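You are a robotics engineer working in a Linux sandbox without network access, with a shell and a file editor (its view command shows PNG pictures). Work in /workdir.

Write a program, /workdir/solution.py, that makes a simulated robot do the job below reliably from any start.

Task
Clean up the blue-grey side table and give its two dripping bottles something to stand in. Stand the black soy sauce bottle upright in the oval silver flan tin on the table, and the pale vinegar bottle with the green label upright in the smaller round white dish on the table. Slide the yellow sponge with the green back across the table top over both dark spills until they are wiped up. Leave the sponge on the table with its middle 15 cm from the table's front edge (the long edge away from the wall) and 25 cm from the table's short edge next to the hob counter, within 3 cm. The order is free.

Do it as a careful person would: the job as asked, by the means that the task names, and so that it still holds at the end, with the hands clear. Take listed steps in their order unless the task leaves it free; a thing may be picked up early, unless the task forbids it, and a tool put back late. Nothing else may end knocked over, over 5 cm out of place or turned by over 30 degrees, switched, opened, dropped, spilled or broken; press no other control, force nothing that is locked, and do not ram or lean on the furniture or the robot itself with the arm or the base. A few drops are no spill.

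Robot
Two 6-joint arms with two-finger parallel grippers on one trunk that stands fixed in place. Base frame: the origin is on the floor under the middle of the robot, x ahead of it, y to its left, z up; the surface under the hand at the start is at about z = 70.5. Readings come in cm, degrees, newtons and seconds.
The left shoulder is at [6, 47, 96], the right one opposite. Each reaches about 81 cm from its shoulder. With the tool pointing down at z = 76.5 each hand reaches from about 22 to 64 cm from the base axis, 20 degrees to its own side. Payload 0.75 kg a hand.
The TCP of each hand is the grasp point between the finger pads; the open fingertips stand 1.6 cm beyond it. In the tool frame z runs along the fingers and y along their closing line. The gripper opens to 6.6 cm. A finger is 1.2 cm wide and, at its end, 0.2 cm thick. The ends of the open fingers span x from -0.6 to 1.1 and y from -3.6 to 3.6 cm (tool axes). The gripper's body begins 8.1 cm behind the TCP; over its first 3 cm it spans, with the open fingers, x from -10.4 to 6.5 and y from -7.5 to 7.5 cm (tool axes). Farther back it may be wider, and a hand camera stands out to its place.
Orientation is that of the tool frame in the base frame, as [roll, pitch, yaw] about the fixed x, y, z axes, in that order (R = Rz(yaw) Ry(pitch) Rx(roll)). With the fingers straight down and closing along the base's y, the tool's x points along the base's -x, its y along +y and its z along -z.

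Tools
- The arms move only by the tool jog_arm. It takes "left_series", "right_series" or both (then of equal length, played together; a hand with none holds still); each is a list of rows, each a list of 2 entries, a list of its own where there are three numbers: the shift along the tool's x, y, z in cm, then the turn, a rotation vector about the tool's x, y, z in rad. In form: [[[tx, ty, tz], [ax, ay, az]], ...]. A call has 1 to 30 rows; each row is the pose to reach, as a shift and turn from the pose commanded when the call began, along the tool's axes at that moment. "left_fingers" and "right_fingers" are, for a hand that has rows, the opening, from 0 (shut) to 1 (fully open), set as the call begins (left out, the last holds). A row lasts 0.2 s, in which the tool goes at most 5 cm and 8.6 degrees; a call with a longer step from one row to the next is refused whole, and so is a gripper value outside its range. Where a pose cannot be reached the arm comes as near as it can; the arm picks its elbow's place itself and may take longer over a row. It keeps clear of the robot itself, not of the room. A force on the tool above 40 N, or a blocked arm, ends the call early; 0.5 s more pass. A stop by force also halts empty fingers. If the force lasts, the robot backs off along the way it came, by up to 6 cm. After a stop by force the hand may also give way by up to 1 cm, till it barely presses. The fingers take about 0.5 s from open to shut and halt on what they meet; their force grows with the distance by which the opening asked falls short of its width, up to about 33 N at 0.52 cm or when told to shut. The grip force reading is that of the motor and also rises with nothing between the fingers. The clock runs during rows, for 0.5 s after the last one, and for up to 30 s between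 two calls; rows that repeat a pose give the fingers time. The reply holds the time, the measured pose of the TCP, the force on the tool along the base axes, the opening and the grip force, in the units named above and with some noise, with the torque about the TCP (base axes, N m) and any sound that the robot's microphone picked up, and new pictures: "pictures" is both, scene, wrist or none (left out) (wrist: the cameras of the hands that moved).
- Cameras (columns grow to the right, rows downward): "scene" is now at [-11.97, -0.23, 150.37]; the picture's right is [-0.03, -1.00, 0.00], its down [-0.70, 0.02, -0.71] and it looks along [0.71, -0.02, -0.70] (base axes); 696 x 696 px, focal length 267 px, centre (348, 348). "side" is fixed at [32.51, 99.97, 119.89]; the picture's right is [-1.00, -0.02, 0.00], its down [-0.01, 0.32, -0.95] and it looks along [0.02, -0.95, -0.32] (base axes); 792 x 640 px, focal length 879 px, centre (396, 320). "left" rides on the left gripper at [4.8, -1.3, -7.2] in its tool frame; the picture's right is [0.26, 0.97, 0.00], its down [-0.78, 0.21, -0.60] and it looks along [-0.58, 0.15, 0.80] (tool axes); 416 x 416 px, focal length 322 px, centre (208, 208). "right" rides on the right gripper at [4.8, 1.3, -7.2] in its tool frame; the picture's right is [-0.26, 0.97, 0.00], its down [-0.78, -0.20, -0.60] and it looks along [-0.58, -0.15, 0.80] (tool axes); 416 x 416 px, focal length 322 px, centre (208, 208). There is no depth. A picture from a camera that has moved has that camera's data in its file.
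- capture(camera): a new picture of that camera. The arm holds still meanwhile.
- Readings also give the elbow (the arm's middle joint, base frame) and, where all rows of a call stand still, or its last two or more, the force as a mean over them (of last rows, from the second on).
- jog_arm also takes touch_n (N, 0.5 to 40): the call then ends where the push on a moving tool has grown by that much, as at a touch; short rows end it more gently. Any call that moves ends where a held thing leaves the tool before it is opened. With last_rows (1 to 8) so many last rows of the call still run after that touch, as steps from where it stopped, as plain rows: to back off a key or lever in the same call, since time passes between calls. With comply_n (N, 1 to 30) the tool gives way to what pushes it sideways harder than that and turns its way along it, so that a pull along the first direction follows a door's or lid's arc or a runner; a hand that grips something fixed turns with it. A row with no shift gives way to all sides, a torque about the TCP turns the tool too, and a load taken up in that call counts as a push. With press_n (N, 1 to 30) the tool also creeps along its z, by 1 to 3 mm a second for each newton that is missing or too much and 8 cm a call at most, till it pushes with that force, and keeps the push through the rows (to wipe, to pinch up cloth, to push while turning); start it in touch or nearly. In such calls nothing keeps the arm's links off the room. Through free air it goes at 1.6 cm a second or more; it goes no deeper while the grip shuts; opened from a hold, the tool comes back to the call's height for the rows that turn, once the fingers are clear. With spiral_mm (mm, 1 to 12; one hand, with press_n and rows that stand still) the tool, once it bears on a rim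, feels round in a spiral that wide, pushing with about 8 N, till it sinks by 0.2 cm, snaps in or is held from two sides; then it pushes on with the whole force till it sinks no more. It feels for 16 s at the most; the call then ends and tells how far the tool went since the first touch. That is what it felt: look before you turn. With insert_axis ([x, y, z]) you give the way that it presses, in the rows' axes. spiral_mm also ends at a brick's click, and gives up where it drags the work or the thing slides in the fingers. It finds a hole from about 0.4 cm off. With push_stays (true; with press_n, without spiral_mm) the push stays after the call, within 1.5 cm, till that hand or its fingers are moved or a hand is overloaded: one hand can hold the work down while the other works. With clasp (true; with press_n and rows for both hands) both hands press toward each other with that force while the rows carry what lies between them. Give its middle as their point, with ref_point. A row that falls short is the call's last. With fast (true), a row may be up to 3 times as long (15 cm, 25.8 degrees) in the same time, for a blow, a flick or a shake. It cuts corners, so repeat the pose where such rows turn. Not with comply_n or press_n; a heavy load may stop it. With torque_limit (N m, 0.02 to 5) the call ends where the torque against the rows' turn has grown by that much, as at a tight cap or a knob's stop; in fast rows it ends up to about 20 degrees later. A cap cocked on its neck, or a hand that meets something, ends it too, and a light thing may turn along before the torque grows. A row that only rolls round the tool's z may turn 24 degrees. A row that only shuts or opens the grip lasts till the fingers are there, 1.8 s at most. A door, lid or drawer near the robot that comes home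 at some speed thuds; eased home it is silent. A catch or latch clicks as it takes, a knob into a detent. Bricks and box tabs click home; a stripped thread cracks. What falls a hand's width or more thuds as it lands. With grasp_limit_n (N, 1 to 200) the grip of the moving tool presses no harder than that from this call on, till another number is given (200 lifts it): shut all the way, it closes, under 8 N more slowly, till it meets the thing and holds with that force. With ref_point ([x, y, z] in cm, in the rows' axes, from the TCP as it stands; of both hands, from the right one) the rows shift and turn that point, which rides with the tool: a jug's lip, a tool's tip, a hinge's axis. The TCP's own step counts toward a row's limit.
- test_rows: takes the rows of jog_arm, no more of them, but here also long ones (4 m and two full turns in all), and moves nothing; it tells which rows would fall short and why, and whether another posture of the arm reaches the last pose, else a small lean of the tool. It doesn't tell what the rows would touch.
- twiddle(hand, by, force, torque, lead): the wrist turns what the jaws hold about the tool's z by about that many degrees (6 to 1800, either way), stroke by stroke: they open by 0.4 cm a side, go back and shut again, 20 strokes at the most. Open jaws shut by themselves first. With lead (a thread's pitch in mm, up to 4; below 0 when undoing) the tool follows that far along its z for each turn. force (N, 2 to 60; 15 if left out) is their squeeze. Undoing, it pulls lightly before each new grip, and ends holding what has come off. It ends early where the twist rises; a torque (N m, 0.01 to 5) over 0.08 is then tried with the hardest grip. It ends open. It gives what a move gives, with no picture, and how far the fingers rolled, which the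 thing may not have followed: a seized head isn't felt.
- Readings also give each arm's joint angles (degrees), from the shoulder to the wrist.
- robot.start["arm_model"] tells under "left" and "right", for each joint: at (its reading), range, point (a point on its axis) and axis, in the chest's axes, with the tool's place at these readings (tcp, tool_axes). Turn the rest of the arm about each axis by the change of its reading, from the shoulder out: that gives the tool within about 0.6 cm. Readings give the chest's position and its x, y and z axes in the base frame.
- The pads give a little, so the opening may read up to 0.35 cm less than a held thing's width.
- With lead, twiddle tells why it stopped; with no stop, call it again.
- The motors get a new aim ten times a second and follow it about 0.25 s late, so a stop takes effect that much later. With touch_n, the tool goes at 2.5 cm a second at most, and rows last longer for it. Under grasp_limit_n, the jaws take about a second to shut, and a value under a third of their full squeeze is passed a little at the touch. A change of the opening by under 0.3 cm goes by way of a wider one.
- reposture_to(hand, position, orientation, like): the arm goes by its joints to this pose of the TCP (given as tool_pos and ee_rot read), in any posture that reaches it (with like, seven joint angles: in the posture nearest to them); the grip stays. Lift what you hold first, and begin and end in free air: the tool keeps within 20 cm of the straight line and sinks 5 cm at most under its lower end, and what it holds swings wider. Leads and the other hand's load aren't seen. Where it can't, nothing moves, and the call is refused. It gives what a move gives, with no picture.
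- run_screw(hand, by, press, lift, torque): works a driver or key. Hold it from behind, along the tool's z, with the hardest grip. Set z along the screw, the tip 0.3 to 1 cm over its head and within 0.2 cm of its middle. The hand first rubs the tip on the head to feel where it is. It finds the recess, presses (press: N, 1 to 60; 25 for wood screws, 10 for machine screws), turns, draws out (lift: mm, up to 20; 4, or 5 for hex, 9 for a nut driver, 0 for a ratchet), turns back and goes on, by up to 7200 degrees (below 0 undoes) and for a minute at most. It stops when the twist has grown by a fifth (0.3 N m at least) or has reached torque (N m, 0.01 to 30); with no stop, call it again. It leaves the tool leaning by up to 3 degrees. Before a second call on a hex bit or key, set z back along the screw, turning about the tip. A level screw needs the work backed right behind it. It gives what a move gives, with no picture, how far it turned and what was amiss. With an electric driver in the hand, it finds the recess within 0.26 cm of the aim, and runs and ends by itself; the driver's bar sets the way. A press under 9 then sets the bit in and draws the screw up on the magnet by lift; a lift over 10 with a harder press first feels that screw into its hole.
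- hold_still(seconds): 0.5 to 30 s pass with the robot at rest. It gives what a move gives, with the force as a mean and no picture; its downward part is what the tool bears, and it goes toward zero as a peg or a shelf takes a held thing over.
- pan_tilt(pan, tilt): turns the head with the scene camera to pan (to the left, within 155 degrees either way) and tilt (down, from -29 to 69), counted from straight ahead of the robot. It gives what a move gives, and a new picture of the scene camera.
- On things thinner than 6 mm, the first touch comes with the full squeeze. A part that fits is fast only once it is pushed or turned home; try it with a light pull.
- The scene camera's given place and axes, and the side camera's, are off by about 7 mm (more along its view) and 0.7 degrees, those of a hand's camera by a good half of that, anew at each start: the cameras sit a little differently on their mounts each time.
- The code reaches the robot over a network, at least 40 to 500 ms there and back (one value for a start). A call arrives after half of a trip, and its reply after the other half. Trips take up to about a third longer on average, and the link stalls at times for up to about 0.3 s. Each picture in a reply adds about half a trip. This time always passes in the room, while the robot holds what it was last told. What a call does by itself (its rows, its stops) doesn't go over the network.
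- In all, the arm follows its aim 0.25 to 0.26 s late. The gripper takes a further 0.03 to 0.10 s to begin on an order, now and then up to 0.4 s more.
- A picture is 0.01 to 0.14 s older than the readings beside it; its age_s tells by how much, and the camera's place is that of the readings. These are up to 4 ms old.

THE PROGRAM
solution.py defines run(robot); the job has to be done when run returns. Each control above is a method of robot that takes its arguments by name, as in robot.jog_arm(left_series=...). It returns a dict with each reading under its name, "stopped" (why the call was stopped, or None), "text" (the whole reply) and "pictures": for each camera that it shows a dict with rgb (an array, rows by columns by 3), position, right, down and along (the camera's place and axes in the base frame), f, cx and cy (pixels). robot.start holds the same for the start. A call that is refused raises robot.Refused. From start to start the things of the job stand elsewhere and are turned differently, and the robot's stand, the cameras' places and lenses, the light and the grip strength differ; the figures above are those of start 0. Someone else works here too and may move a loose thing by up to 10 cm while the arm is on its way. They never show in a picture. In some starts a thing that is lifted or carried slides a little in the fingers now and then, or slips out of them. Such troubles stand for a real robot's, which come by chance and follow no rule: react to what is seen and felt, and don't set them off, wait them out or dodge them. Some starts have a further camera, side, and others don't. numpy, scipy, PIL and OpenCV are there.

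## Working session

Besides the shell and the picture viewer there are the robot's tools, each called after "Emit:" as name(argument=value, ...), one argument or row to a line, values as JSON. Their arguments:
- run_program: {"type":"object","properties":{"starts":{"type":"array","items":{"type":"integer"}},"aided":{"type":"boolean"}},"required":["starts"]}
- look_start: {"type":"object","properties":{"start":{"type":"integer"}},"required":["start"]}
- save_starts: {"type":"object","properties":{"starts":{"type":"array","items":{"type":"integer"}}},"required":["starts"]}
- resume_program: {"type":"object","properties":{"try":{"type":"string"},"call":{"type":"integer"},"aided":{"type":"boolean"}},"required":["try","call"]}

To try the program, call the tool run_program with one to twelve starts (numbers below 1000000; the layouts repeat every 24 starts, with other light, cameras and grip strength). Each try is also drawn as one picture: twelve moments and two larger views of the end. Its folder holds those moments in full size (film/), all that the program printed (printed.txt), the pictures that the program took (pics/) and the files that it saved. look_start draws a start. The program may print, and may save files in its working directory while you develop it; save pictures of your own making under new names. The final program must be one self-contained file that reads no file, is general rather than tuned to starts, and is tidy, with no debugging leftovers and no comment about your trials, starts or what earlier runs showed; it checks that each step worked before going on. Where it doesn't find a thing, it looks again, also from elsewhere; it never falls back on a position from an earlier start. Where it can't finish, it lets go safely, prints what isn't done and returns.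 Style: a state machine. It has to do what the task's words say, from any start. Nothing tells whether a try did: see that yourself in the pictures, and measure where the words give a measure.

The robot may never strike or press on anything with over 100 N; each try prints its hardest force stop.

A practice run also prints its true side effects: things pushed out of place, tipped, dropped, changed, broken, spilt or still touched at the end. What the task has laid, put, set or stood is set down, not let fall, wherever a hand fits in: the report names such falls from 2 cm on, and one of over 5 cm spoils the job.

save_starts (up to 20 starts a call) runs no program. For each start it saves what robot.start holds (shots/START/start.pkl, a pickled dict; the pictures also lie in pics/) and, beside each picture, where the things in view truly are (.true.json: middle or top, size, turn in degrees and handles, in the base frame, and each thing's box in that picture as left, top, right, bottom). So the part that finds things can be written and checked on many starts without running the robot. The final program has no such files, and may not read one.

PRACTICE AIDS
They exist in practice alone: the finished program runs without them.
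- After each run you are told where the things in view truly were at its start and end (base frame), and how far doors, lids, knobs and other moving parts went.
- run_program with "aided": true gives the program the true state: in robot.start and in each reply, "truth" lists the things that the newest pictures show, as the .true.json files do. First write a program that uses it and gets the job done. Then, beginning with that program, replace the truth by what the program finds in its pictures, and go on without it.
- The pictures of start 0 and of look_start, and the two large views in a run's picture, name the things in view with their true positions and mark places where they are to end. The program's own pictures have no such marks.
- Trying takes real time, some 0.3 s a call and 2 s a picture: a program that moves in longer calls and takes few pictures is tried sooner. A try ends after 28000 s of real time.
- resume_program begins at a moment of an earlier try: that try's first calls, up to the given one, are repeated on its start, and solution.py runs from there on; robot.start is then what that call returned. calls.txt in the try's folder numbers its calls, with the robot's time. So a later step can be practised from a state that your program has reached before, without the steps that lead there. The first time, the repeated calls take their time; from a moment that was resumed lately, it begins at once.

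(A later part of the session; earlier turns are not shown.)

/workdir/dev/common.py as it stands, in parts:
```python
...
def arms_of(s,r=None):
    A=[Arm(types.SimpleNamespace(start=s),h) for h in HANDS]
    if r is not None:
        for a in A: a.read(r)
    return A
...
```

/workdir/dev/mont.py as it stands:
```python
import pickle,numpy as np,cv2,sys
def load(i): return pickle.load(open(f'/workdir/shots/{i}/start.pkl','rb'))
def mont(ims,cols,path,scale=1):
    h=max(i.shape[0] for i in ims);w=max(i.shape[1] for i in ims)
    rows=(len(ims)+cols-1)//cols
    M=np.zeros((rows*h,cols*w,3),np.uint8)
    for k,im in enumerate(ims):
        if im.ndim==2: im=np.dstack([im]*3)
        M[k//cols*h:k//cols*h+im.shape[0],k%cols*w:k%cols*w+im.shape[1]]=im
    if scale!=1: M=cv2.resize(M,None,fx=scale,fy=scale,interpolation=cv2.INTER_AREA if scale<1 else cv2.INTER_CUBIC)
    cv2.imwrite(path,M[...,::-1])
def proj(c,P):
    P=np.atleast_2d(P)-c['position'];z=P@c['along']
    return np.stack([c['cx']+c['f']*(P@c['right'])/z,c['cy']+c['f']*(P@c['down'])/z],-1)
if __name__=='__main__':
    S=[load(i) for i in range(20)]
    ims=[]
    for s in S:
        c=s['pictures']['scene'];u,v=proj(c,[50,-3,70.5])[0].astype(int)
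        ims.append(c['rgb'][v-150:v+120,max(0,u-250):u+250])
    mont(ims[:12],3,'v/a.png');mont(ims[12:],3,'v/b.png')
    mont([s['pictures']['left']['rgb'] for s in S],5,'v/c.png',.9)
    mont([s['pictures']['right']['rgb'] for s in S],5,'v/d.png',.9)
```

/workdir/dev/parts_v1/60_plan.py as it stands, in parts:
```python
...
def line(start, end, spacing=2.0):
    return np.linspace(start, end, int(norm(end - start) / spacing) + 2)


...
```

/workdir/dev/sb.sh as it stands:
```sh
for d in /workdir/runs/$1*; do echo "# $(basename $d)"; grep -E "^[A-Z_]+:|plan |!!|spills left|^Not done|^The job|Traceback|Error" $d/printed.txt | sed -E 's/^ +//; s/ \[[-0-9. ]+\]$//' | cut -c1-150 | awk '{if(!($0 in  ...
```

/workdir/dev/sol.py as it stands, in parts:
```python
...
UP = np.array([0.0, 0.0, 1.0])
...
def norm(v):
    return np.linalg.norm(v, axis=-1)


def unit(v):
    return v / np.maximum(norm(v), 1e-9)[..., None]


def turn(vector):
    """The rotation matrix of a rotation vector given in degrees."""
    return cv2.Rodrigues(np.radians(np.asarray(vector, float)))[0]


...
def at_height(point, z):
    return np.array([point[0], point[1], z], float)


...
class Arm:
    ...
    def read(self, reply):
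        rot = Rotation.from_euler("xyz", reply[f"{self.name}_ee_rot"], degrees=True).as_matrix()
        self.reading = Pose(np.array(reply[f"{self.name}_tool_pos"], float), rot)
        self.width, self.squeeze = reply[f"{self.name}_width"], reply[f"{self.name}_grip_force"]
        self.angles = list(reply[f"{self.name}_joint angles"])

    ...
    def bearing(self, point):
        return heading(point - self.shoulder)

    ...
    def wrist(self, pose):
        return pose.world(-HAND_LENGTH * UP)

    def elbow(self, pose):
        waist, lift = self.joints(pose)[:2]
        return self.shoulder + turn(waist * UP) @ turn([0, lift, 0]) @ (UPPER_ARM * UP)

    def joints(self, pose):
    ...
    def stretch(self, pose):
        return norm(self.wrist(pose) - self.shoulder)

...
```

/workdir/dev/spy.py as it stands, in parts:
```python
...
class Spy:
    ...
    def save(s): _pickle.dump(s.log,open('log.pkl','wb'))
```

```bash
cd /workdir/dev; sh sb.sh 009 | grep -v "spills left\|plan [a-z]* [a-z]* [0-9]*$\|job is done" | cut -c1-140; grep -m1 -n -B12 -A30 "was stopped" ../runs/009_start41/printed.txt | grep -v "survey\|fit \|cap in" | cut -c1-160
```

```text
# 009_start28
# 009_start30
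# 009_start31
# 009_start39
  plan soy right 40 x2
  TAKE_BOTTLE: the right arm was stopped: stopped in row 6 (right hand): the held thing left the tool; the commanded pose is now the measure
  plan sponge left 90 x2
  WIPE: the sponge is not under the fingertips
  plan vinegar right 48 x2
  TAKE_BOTTLE: the right arm was stopped: stopped in row 1 (right hand): the held thing left the tool; the commanded pose is now the measure
# 009_start41
  plan soy left 10 x7
  CARRY_BOTTLE: the left arm was stopped: stopped in row 4 (left hand): the force on the tool passed its limit at 40 N (the readings are fro
  RECOVER: the left arm was stopped: stopped in row 3 (left hand): the force on the tool passed its limit at 40 N (the readings are from aft
  RECOVER: the left arm was stopped: stopped in row 5 (left hand): the force on the tool passed its limit at 40 N (the readings are from aft
  RECOVER: the left arm was stopped: stopped in row 2 (left hand): the force on the tool passed its limit at 40 N (the readings are from aft
  RECOVER: the left arm was stopped: stopped in row 6 (left hand): the force on the tool passed its limit at 40 N (the readings are from aft
  TAKE_BOTTLE: the left arm was stopped: stopped in row 6 (left hand): the force on the tool passed its limit at 40 N (the readings are from
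  TAKE_BOTTLE: the left arm was stopped: stopped in row 4 (left hand): the force on the tool passed its limit at 40 N (the readings are from
  TAKE_BOTTLE: the hand's camera does not show the cap between the fingers x2
  RECOVER: the left arm was stopped: stopped in row 7 (left hand): the force on the tool passed its limit at 40 N (the readings are from aft
  RECOVER: the left arm was stopped: stopped in row 4 (left hand): the force on the tool passed its limit at 40 N (the readings are from aft
  Not done: the soy bottle is not seen upright in the tin.
# 009_start42
# 009_start43
# 009_start51
# 009_start56
# 009_start57
# 009_start60
# 009_start62
36-   18 l t 26.8 at [36.84 -5.8  95.78] miss [ 0.02 -0.02  0.04] [-0.2  0.2 -0.1] F [-7.0, 13.4, 0.0] w 2.54 26.1 j [ -0.3 -33.7  -1.1]
37-== carry_bottle 18 t 26.8 real 104
42-   21 l t 32.8 at [69.83  4.85 95.82] miss [-0.08 -0.1   0.05] [ 0.  -0.3  0.1] F [-25.7, 15.1, -0.3] w 2.54 26.2 j [  1.  -13.2  -3.1]
47-   24 l t 34.4 at [70.21  5.1  93.97] miss [ 9.98  4.52 -1.88] [ 0.9 -0.3  7.7] F [-19.4, 13.2, -1.2] w 2.54 26.3 j [  0.3 -14.4  -2.4]
48:CARRY_BOTTLE: the left arm was stopped: stopped in row 4 (left hand): the force on the tool passed its limit at 40 N (the readings are from after the stop); 
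49-== recover 24 t 34.4 real 140
50-   25 l t 36.2 at [70.37  5.01 94.21] miss [ 0.16 -0.09 -1.63] [ 0.6  0.8 -0.1] F [12.3, -9.6, -24.8] w 2.54 26.2 j [ -0.7 -12.2  -1.5]
51-   26 l t 37.2 at [70.37  5.05 94.13] miss [ 0.16 -0.05 -1.71] [0.6 1.1 0.1] F [-3.0, 1.2, -1.7] w 2.54 26.2 j [  0.2 -11.9  -2.2]
52-RECOVER: the left arm was stopped: stopped in row 3 (left hand): the force on the tool passed its limit at 40 N (the readings are from after the stop); the c
53-== recover 26 t 37.2 real 152
54-   27 l t 38.8 at [70.29  5.16 93.62] miss [-0.08  0.11 -2.2 ] [ 1.1  1.4 -0.2] F [18.3, -16.1, -27.2] w 2.54 25.7 j [ -1.  -10.1  -1.1]
55-   28 l t 40.3 at [70.2   5.03 93.6 ] miss [-0.17 -0.02 -2.22] [ 1.   1.8 -0.1] F [1.9, -1.8, -1.4] w 2.54 26.0 j [ 0.4 -9.6 -2.2]
56-RECOVER: the left arm was stopped: stopped in row 5 (left hand): the force on the tool passed its limit at 40 N (the readings are from after the stop); the c
57-== recover 28 t 40.3 real 165
58-   29 l t 42.0 at [70.14  5.11 93.24] miss [-0.06  0.08 -2.53] [ 1.3  1.6 -0.3] F [20.2, -15.4, -28.1] w 2.54 25.7 j [-0.9 -7.  -1.1]
59-   30 l t 42.9 at [70.15  5.14 93.16] miss [-0.05  0.11 -2.61] [ 1.5  1.8 -0.1] F [2.4, -1.6, -2.0] w 2.54 26.1 j [ 0.  -6.8 -2. ]
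60-RECOVER: the left arm was stopped: stopped in row 2 (left hand): the force on the tool passed its limit at 40 N (the readings are from after the stop); the c
61-== recover 30 t 42.9 real 176
62-   31 l t 44.7 at [70.04  5.18 92.79] miss [-0.11  0.04 -2.88] [ 1.3  1.8 -0.1] F [-5.3, 3.3, -1.8] w 2.54 26.6 j [-0.6 -3.9 -1.5]
63-RECOVER: the left arm was stopped: stopped in row 6 (left hand): the force on the tool passed its limit at 40 N (the readings are from after the stop); the c
64-== recover 31 t 44.7 real 183
65-   32 l t 46.4 at [69.94  5.34 92.31] miss [-0.1   0.16 -3.23] [ 1.3  1.8 -0. ] F [-1.8, 1.5, -1.6] w 2.54 26.1 j [ 0.1 -1.3 -2.2]
66-RECOVER: the left arm was stopped: stopped in row 6 (left hand): the force on the tool passed its limit at 40 N (the readings are from after the stop); the c
67-== let_go 32 t 46.4 real 191
68-   33 l t 47.6 at [70.    5.25 92.28] miss [ 0.06 -0.09  0.77] [-0.7 -0.9  0.1] F [2.9, -1.1, 0.8] w 2.54 25.4 j [ 1.5 -2.9 -3.5]
69-   34 l t 49.2 at [69.94  5.24 91.39] miss [ 0.   -0.1   0.68] [-0.5 -1.2 -0.1] F [-1.0, -0.1, 2.7] w 2.54 26.1 j [-0.4 -4.1 -1.9]
70-   35 l t 50.9 at [70.11  5.27 91.39] miss [ 0.17 -0.07  1.48] [-0.8 -1.1  0.1] F [-20.4, 14.0, 3.8] w 2.5 26.1 j [ 0.4 -4.2 -2.4]
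71-   36 grip 1 6.59 0.1 [70.12  5.28 91.37]
72-== look 36 t 52.3 real 216
73-   37 l t 58.1 at [ 33.73  38.45 107.89] miss [-0.48  0.18  0.29] [ 0.6 -0.9  0.3] F [12.1, -4.9, 5.9] w 6.59 0.1 j [-0.9 92.4  0.9]
75-== choose 39 t 58.9 real 240
76-   plan sponge left 90 [38.43 31.34 70.5 ]
77-== press_sponge 39 t 58.9 real 240
78-   40 l t 62.3 at [ 46.81  21.29 102.51] miss [-0.09 -0.2   0.01] [-0.4  0.   0.3] F [-18.3, 13.0, -9.6] w 6.59 0.0 j [ 0.4 93.5  0.3]
```

```bash
cd /workdir/dev; grep "survey\|plan" ../runs/009_start41/printed.txt | sed -E 's/caddy \[[^]]*\] //; s/spare bottle \[[^]]*\] //; s/mark.*//; s/ +/ /g' | head -14; grep "plan" ../runs/009_start41/printed.txt;  python ov.py 009 41/5,41/23 2 1.3; python - <<'E'
import pickle
L=pickle.load(open('/workdir/runs/009_start41/log.pkl','rb'))
for i in (24,26): print(L[i][2]['text'][:500].split('\n')[:3])
E
```

```text
 5 survey dish [ 38.9 -16.3] soy [36.6 -5.5] z0.0 lean 0.4 sponge [50.9 19. ] 78 tin [59.6 0.9] 78 vinegar [ 28.9 -18. ] z0.0 lean 0.5 {'tin': 1.0, 'dish': 0.69} 
 plan soy left 10 [59.62 0.91 70.5 ]
 7 survey dish [ 38.9 -16.3] soy [36.6 -5.5] z0.0 lean 0.4 sponge [50.9 19. ] 77 tin [59.6 0.9] 78 vinegar [ 28.9 -18. ] z0.0 lean 0.6 {'tin': 1.0, 'dish': 0.69} 
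 10 survey dish [ 38.9 -16.3] soy [36.6 -5.5] z0.0 lean 0.5 sponge [50.9 19. ] 78 tin [59.6 0.9] 78 vinegar [ 28.9 -18. ] z0.0 lean 0.5 {'tin': 1.0, 'dish': 0.69} 
 20 survey dish [ 39. -16.3] soy [36.4 -5.5] z4.5 lean 1.0 sponge [50.9 19. ] 78 tin [69.3 5.2] 26 vinegar [ 28.9 -18. ] z0.0 lean 0.5 {'tin': 0.38, 'dish': 0.69} 
 23 survey dish [ 39. -16.4] soy [71.1 5.8] z4.5 lean 1.5 sponge [51. 18.9] 77 tin [59.6 0.9] 77 vinegar [ 28.9 -18. ] z0.0 lean 0.6 {'tin': 1.0, 'dish': 0.69} 
 39 survey dish [ 39. -16.4] soy [66.5 7.7] z0.0 lean 0.5 sponge [50.9 19. ] 78 tin [59.6 0.9] 77 vinegar [ 28.9 -18. ] z0.0 lean 0.6 {'tin': 1.0, 'dish': 0.69} 
 plan sponge left 90 [38.43 31.34 70.5 ]
 41 survey dish [ 39. -16.3] soy [66.5 7.7] z0.0 lean 0.5 sponge [50.9 18.9] 77 tin [59.6 0.9] 77 vinegar [ 28.9 -18. ] z0.0 lean 0.6 {'tin': 1.0, 'dish': 0.69} 
 43 survey dish [ 39. -16.4] soy [66.5 7.7] z0.0 lean 0.6 sponge [50.9 19. ] 78 tin [59.6 0.9] 77 vinegar [ 28.9 -18. ] z0.0 lean 0.6 {'tin': 1.0, 'dish': 0.69} 
 70 survey dish [ 39. -16.4] soy [66.6 7.7] z0.0 lean 0.5 sponge [38.5 32.1] 84 tin [59.6 0.9] 77 vinegar [ 28.9 -18. ] z0.0 lean 0.6 {'tin': 1.0, 'dish': 0.69} 
 plan soy left 10 [59.64 0.93 70.5 ]
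 72 survey dish [ 39. -16.3] soy [66.5 7.7] z0.0 lean 0.6 sponge [38.5 32.1] 84 tin [59.6 0.9] 77 vinegar [ 28.9 -18. ] z0.0 lean 0.6 {'tin': 1.0, 'dish': 0.69} 
 75 survey dish [ 39. -16.4] soy [66.5 7.7] z0.0 lean 0.5 sponge [38.5 32.1] 84 tin [59.6 0.9] 77 vinegar [ 28.9 -18. ] z0.0 lean 0.6 {'tin': 1.0, 'dish': 0.69} 
   plan soy left 10 [59.62  0.91 70.5 ]
   plan sponge left 90 [38.43 31.34 70.5 ]
   plan soy left 10 [59.64  0.93 70.5 ]
   plan soy left 10 [59.64  0.93 70.5 ]
   plan soy left 10 [59.64  0.93 70.5 ]
   plan soy left 10 [59.64  0.93 70.5 ]
   plan soy left 10 [59.47  0.58 70.5 ]
   plan soy left 10 [59.46  0.58 70.5 ]
   plan vinegar right 48 [ 38.98 -16.37  70.5 ]
['time_s: 34.4', 'left_tool_pos: [66.45, 4.94, 93.87]', 'left_ee_rot: [169.5, 78.9, 134.5]']
['time_s: 37.2', 'left_tool_pos: [66.61, 4.89, 94.03]', 'left_ee_rot: [171.0, 77.7, 136.1]']
```

View /workdir/v/a.png

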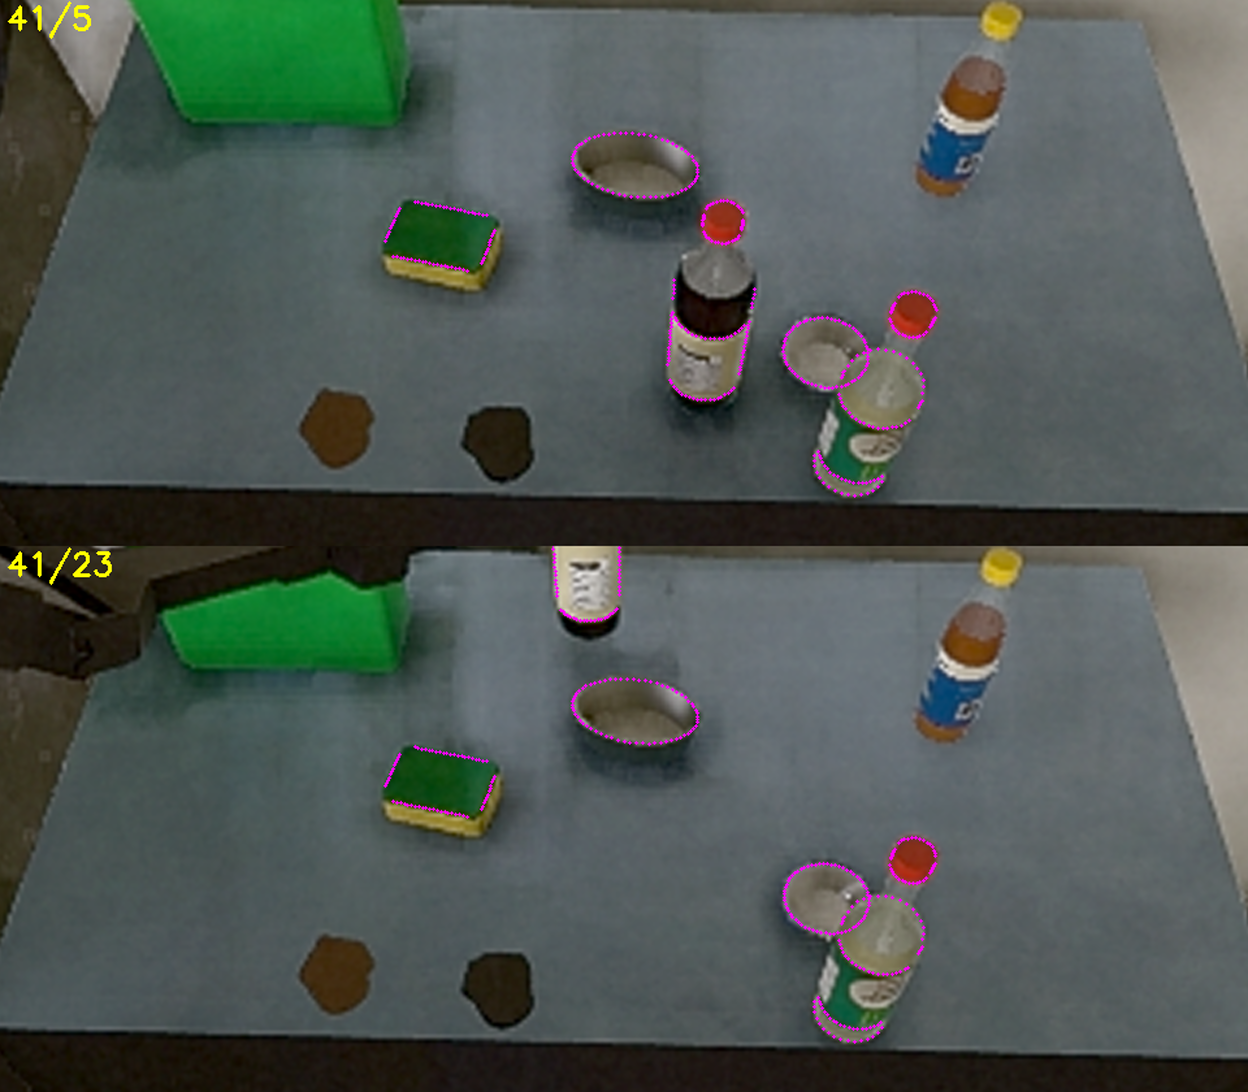

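```bash
cd /workdir/dev; python ov.py 009 41/20:tin 1 1; cat > tq.py <<'E'
from common import *
def torques(a,r):
    h=a.name;F=np.array(r[h+'_force']);M=np.array(r[h+'_torque']);p=a.reading;ax=turn(a.bearing(p.pos)*UP)[:,1]
    return np.array([(np.cross((p.pos-q)/100,F)+M)@ax for q in (a.shoulder,a.elbow(p),a.wrist(p))])
def rows(d):
    L=pickle.load(open(d+'/log.pkl','rb'));A={a.name:a for a in arms_of(L[0][2])}
    for i,(n,k,r) in enumerate(L):
        if n!='jog_arm': continue
        h='left' if 'left_series' in k else 'right';a=A[h];j0=a.joints(a.reading);a.read(r);j=a.joints(a.reading)
        yield i,a,r,j,(j-j0)[[1,2,4]],torques(a,r)
if __name__=='__main__':
  for i,a,r,j,dj,t in rows('/workdir/runs/'+sys.argv[1]):
    if int(sys.argv[2])<=i<=int(sys.argv[3]): print(i,a.name[0],'st %.1f'%a.stretch(a.reading),'lift %.0f fold %.0f'%(j[1],j[2]),'dj',dj.round(1),'tq',t.round(1),'F %.0f'%norm(np.array(r[a.name+'_force'])),'w',a.width,'STOP' if r['stopped'] else '')
E
python tq.py 009_start41 5 35; python tq.py 008_start33 27 36
```

```text
6 l st 49.5 lift 26 fold 71 dj [ 33.5 -24.7 -38.9] tq [1.2 5.6 3.8] F 19 w 6.59 
9 l st 32.2 lift 35 fold 116 dj [   9.    45.3 -104.5] tq [-3.8 -3.8 -1.2] F 10 w 6.59 
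12 l st 40.1 lift 44 fold 97 dj [  8.5 -18.8  10.7] tq [-2.2  2.  -0.7] F 16 w 6.59 
14 l st 40.4 lift 44 fold 96 dj [ 0.6 -0.8  0.1] tq [-2.6  1.9 -0.8] F 17 w 6.59 
15 l st 40.4 lift 44 fold 96 dj [ 0. -0. -0.] tq [ 0.4 -0.2  0.3] F 3 w 2.54 
17 l st 40.5 lift 38 fold 96 dj [-6.8 -0.1  5.7] tq [9.3 6.7 2.8] F 16 w 2.54 
18 l st 40.5 lift 38 fold 96 dj [ 0.5 -0.1  0.8] tq [-0.3  3.3  0.2] F 15 w 2.54 
21 l st 54.6 lift 62 fold 51 dj [ 23.5 -44.9  20.5] tq [-0.1  4.1  0.6] F 30 w 2.54 
24 l st 54.0 lift 62 fold 54 dj [ 0.   2.7 -1.2] tq [1.1 4.2 0.8] F 23 w 2.54 STOP
25 l st 54.3 lift 62 fold 53 dj [-0.  -1.2  2.2] tq [17.5  8.6  3.7] F 29 w 2.54 
26 l st 54.3 lift 62 fold 53 dj [-0.   0.   0.2] tq [ 0.8  0.8 -0. ] F 4 w 2.54 STOP
27 l st 54.3 lift 61 fold 53 dj [-0.1 -0.1  2. ] tq [18.9  8.1  3.6] F 37 w 2.54 
28 l st 54.3 lift 61 fold 53 dj [-0.  -0.1  0.4] tq [ 0.5 -0.3 -0.3] F 3 w 2.54 STOP
29 l st 54.4 lift 61 fold 52 dj [-0.1 -0.5  2.7] tq [19.4  8.1  3.4] F 38 w 2.54 
30 l st 54.4 lift 61 fold 52 dj [ 0.  -0.   0.2] tq [ 0.9 -0.  -0.2] F 4 w 2.54 STOP
31 l st 54.6 lift 61 fold 51 dj [-0.1 -0.6  2.9] tq [1.  1.5 0.2] F 6 w 2.54 STOP
32 l st 54.7 lift 61 fold 51 dj [-0.  -0.4  2.7] tq [ 0.7  0.6 -0.1] F 3 w 2.54 STOP
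33 l st 54.6 lift 62 fold 51 dj [ 0.3  0.2 -1.6] tq [-0.6 -0.8 -0.2] F 3 w 2.54 
34 l st 54.5 lift 62 fold 52 dj [ 0.8  0.4 -1.3] tq [-1.4 -0.5  0.1] F 3 w 2.54 
35 l st 54.6 lift 63 fold 51 dj [ 0.3 -0.4 -0. ] tq [-1.6  3.   1. ] F 25 w 2.5 
27 r st 39.3 lift 38 fold 99 dj [-7.  -0.   6.3] tq [9.1 6.1 2.8] F 16 w 2.49 
28 r st 39.4 lift 38 fold 99 dj [ 0.4 -0.3  0.1] tq [-0.5  3.1  0.1] F 14 w 2.49 
31 r st 52.6 lift 59 fold 59 dj [ 20.6 -39.5  19.2] tq [0.  4.  0.4] F 25 w 2.49 
34 r st 52.3 lift 59 fold 61 dj [-0.   1.4  0.5] tq [ 0.8 -0.3 -0.2] F 5 w 2.49 STOP
35 r st 52.3 lift 58 fold 61 dj [-0.1 -0.   1.5] tq [16.5  7.9  3.6] F 28 w 2.49 
36 r st 57.0 lift 67 fold 40 dj [  8.8 -21.2   8.9] tq [0.9 4.4 1. ] F 33 w 2.49 
```

View /workdir/v/a.png

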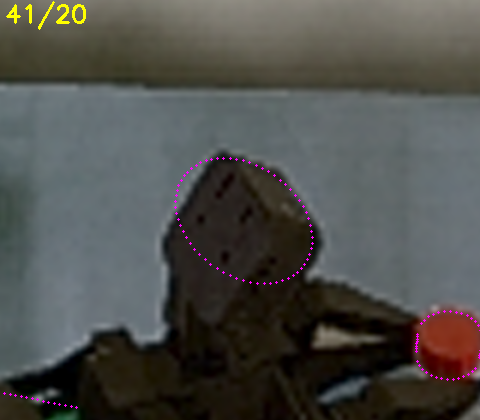

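```bash
cd /workdir/dev; cat > tq2.py <<'E'
from tq import *
D=[]
for d in sorted(glob.glob('/workdir/runs/00[5789]*')):
    for i,a,r,j,dj,t in rows(d):
        p=a.reading;o=unit(at_height(p.pos-a.shoulder,0));e,w,h=([a.elbow(p),a.wrist(p),p.pos]-a.shoulder)@o
        D.append([int(d.split('start')[1]),i,(e+w+h)/3,h,2<a.width<2.8,*dj,*t,norm(np.array(r[a.name+'_force'])),a.stretch(p),p.pos[2]])
D=np.array(D);np.save('tq.npy',D)
im=np.full((700,1100,3),255,np.uint8)
def P(x,y): return int(50+x*17),int(500-y*22)
for x in range(0,61,5): cv2.line(im,P(x,-8),P(x,22),(220,)*3);cv2.putText(im,str(x),P(x,-8.7),0,.5,(0,0,0))
for y in range(-8,23,2): cv2.line(im,P(0,y),P(60,y),(220,)*3);cv2.putText(im,str(y),P(-2,y),0,.5,(0,0,0))
for r in D:
    if r[13]<78: continue
    c=(255,0,0) if r[4] else (0,0,255)
    if r[5]<-.4: cv2.circle(im,P(r[2],r[8]),3,c,-1)
    elif r[5]>.4: cv2.circle(im,P(r[2],r[8]),3,c,1)
    else: cv2.drawMarker(im,P(r[2],r[8]),c,1,6)
mont([im],1,'/workdir/v/a.png',1)
E
python tq2.py
```

```text
(no output)
```

View /workdir/v/a.png

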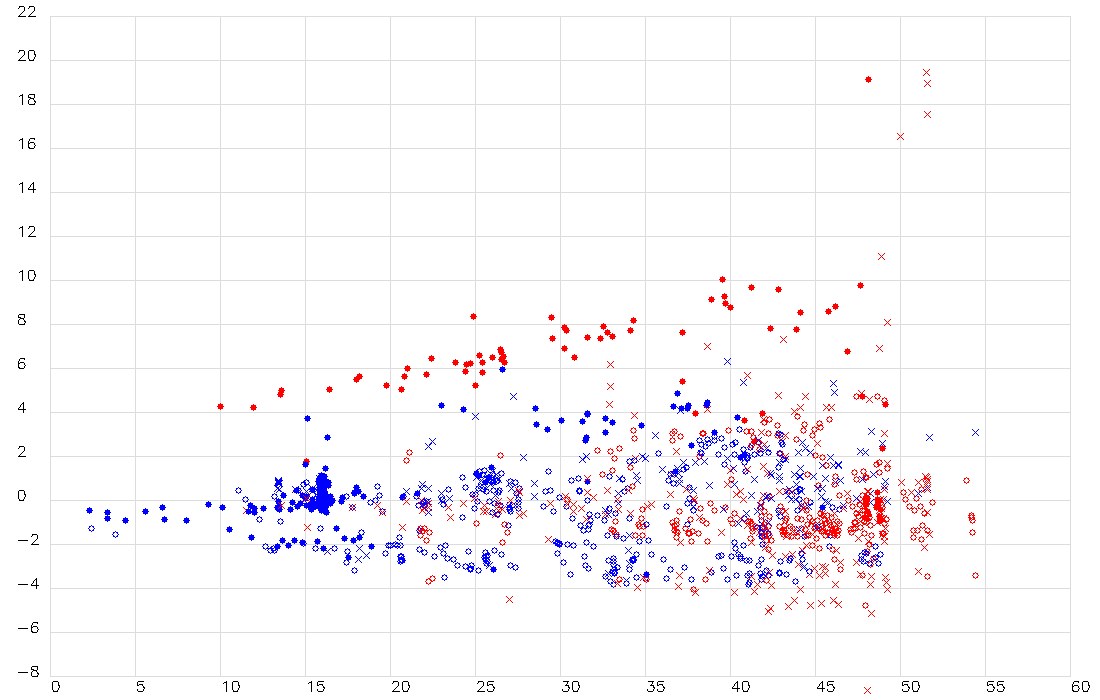

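```bash
cd /workdir/dev; python - <<'E'
from common import *
D=np.load('tq.npy')
print('start call lever hand load dj3 tq3 F stretch z')
for r in D[(D[:,2]>43)&(D[:,8]>5.5)|(D[:,2]>46)&(D[:,5]<-.4)&(D[:,4]>0)&(D[:,13]>80)]: print(r.round(1))
m=(D[:,4]>0)&(D[:,13]>80)&(D[:,3]>62)
for h in range(62,78,2):
    k=m&(D[:,3]>h)&(D[:,3]<h+2)
    if k.any(): print(h,D[k,2].min().round(1),D[k,2].max().round(1),'maxF',D[k,11].max().round(0))
E
python tq.py 009_start41 76 100 | cut -c1-100
```

```text
start call lever hand load dj3 tq3 F stretch z
[  0.  106.   49.3  67.1   1.    0.   -2.    3.2   8.1   4.6   0.9  12.7  57.1  94.2]
[  0.  107.   49.1  67.2   1.   -0.7   0.2  -0.2   4.3  -1.8  -3.3  25.8  57.   94.9]
[  0.  110.   49.   67.1   1.   -0.6   1.9  -1.9   2.3  -4.6  -4.6  34.6  56.7  94.6]
[ 3.  68.  44.1 62.   1.  -2.3 -3.4  5.7  8.5  5.1  1.1 14.6 51.3 93.8]
[ 3.  69.  43.9 61.9  1.  -0.9 -0.1  0.7  7.7  3.7  0.4 14.5 51.3 94.6]
[ 3.  80.  48.9 67.2  1.  -0.1 -2.7  4.5 11.1  4.2 -0.3 22.5 56.2 93.4]
[ 3.  82.  48.8 66.7  1.  -0.  -0.8  2.3  6.9  3.3  0.5 11.8 56.3 93.6]
[ 3.  83.  47.8 65.2  1.  -1.8  7.  -3.6  4.7  8.1  4.6 27.1 54.9 91.4]
[  3.  111.   43.2  60.    1.   -0.   -0.5   0.6   7.3   5.    1.3  12.8  50.7  92.7]
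[ 37.  175.   46.2  66.9   1.   -4.4  -2.4   5.7   8.8   4.3   1.4  15.4  50.7  95.7]
[33.  35.  50.  71.7  1.  -0.1 -0.   1.5 16.5  7.9  3.6 28.3 52.3 92.8]
[41.  25.  51.6 73.8  1.  -0.  -1.2  2.2 17.5  8.6  3.7 29.3 54.3 94.1]
[41.  27.  51.6 73.7  1.  -0.1 -0.1  2.  18.9  8.1  3.6 36.5 54.3 93.5]
[41.  29.  51.6 73.6  1.  -0.1 -0.5  2.7 19.4  8.1  3.4 37.9 54.4 93.1]
[41.  82.  48.8 70.1  1.  -0.9 -0.4  4.  -0.7 -1.4 -0.   6.2 50.6 91.3]
[41.  83.  48.8 70.1  1.  -0.6 -0.5  3.6 -1.  -1.5 -0.1  6.  50.8 91.3]
[41.  84.  48.8 70.   1.  -0.5 -0.9  4.  -0.  -1.3 -0.1  8.  51.  91.3]
[41.  85.  48.9 70.   1.  -0.4 -1.1  4.1 -0.4 -1.8 -0.2  9.3 51.3 91.4]
[ 41.  105.   48.6  69.9   1.   -0.5   0.1   1.8  -0.3  -0.4   0.2   2.7  50.3  91.2]
[ 41.  106.   48.7  69.9   1.   -0.4  -0.6   3.1   0.   -1.    0.2   6.5  50.5  91.1]
[ 41.  107.   48.7  69.9   1.   -0.6  -0.5   3.2   0.3  -1.4   0.1   9.8  50.6  91.2]
[ 41.  108.   48.7  69.9   1.   -0.4  -0.6   3.   -0.2  -1.3  -0.    7.2  50.8  91.2]
[ 41.  137.   47.9  69.    1.   -0.6   0.1   1.4  -0.8  -0.5   0.1   2.2  49.4  91.3]
[ 41.  138.   48.   69.1   1.   -0.4  -0.7   3.6   0.1  -1.3   0.1   8.   49.6  91.2]
[ 41.  139.   48.   69.    1.   -0.6  -0.7   3.7  -0.2  -1.6  -0.    8.3  49.8  91.1]
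[ 41.  140.   48.   69.1   1.   -0.4  -1.1   3.8  -0.2  -1.6  -0.1   8.4  50.2  91.2]
[ 41.  141.   48.1  69.1   1.   -0.5  -0.9   3.8  -0.8  -2.1  -0.4   9.2  50.4  91.2]
[ 41.  142.   47.7  69.2   1.   -4.   -1.6   5.    9.8   6.5   2.3  14.9  50.9  95.7]
[ 41.  144.   45.8  67.1   1.   -1.7  10.7 -20.    8.6   1.4   2.   24.7  47.5  95.7]
[ 41.  174.   48.1  69.2   1.   -0.8  -0.    2.4  -0.5  -0.7   0.1   3.1  49.6  91.3]
[ 41.  175.   48.1  69.2   1.   -0.6  -0.4   3.3   0.1  -0.7   0.1   4.8  49.8  91.2]
[ 41.  176.   48.   69.1   1.   -0.6  -0.6   3.5  -0.1  -1.1   0.1   6.6  50.   91.2]
[ 41.  178.   48.1  69.1   1.   -0.5  -0.9   3.9   0.1  -0.9  -0.1   5.5  50.5  91.3]
[ 41.  179.   48.1  69.    1.   -0.5  -1.4   4.9  19.1   7.5   3.1  38.   50.9  91.5]
[56.  24.  46.9 68.2  1.  -0.5  2.1 -2.6  6.7 -0.4  0.3 26.2 50.4 95.4]
62 42.8 44.7 maxF 23.0
64 44.4 48.1 maxF 28.0
66 45.7 49.3 maxF 35.0
68 46.9 49.0 maxF 38.0
70 48.6 50.1 maxF 28.0
72 50.2 51.7 maxF 38.0
74 51.9 51.9 maxF 30.0
76 53.9 54.4 maxF 33.0
77 l st 50.1 lift 58 fold 68 dj [ 11.6 -23.9  12.7] tq [-2.1  2.2 -0.5] F 20 w 6.59 
79 l st 50.5 lift 58 fold 67 dj [ 0.5 -1.3  0.8] tq [-2.5  1.9 -0.6] F 21 w 6.59 
80 l st 50.5 lift 58 fold 67 dj [ 0.  -0.1  0.1] tq [ 0.  -0.2  0.3] F 2 w 2.57 
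82 l st 50.6 lift 57 fold 67 dj [-0.9 -0.4  4. ] tq [-0.7 -1.4 -0. ] F 6 w 2.57 STOP
83 l st 50.8 lift 57 fold 66 dj [-0.6 -0.5  3.6] tq [-1.  -1.5 -0.1] F 6 w 2.57 STOP
84 l st 51.0 lift 56 fold 65 dj [-0.5 -0.9  4. ] tq [-0.  -1.3 -0.1] F 8 w 2.57 STOP
85 l st 51.3 lift 56 fold 64 dj [-0.4 -1.1  4.1] tq [-0.4 -1.8 -0.2] F 9 w 2.57 STOP
86 l st 51.7 lift 55 fold 63 dj [-0.3 -1.4  4.2] tq [-0.4 -1.6 -0.2] F 8 w 2.54 STOP
87 l st 52.1 lift 55 fold 61 dj [-0.2 -1.4  3.9] tq [0.  0.5 0.1] F 3 w 2.54 STOP
88 l st 52.1 lift 56 fold 61 dj [ 0.4  0.1 -1.6] tq [-1.7 -1.7 -0.4] F 5 w 2.54 
89 l st 52.0 lift 56 fold 62 dj [ 0.2  0.2 -1.3] tq [-3.5 -1.7 -0.4] F 6 w 2.54 
90 l st 52.0 lift 56 fold 62 dj [-0.  0. -0.] tq [ 0.8 -0.8 -0.2] F 7 w 6.55 
91 l st 41.0 lift -7 fold 95 dj [-62.9  33.1  96.7] tq [-0.2 -4.6 -3.2] F 15 w 6.55 
94 l st 55.0 lift 40 fold 50 dj [ 46.8 -45.  -32. ] tq [1.5 5.8 4.7] F 22 w 6.55 
97 l st 42.0 lift 46 fold 92 dj [  6.5  42.6 -99.2] tq [-3.5 -2.7 -0.8] F 7 w 6.55 
100 l st 50.1 lift 57 fold 68 dj [ 11.3 -24.   12.6] tq [-2.6  1.9 -0.6] F 21 w 6.55 
```

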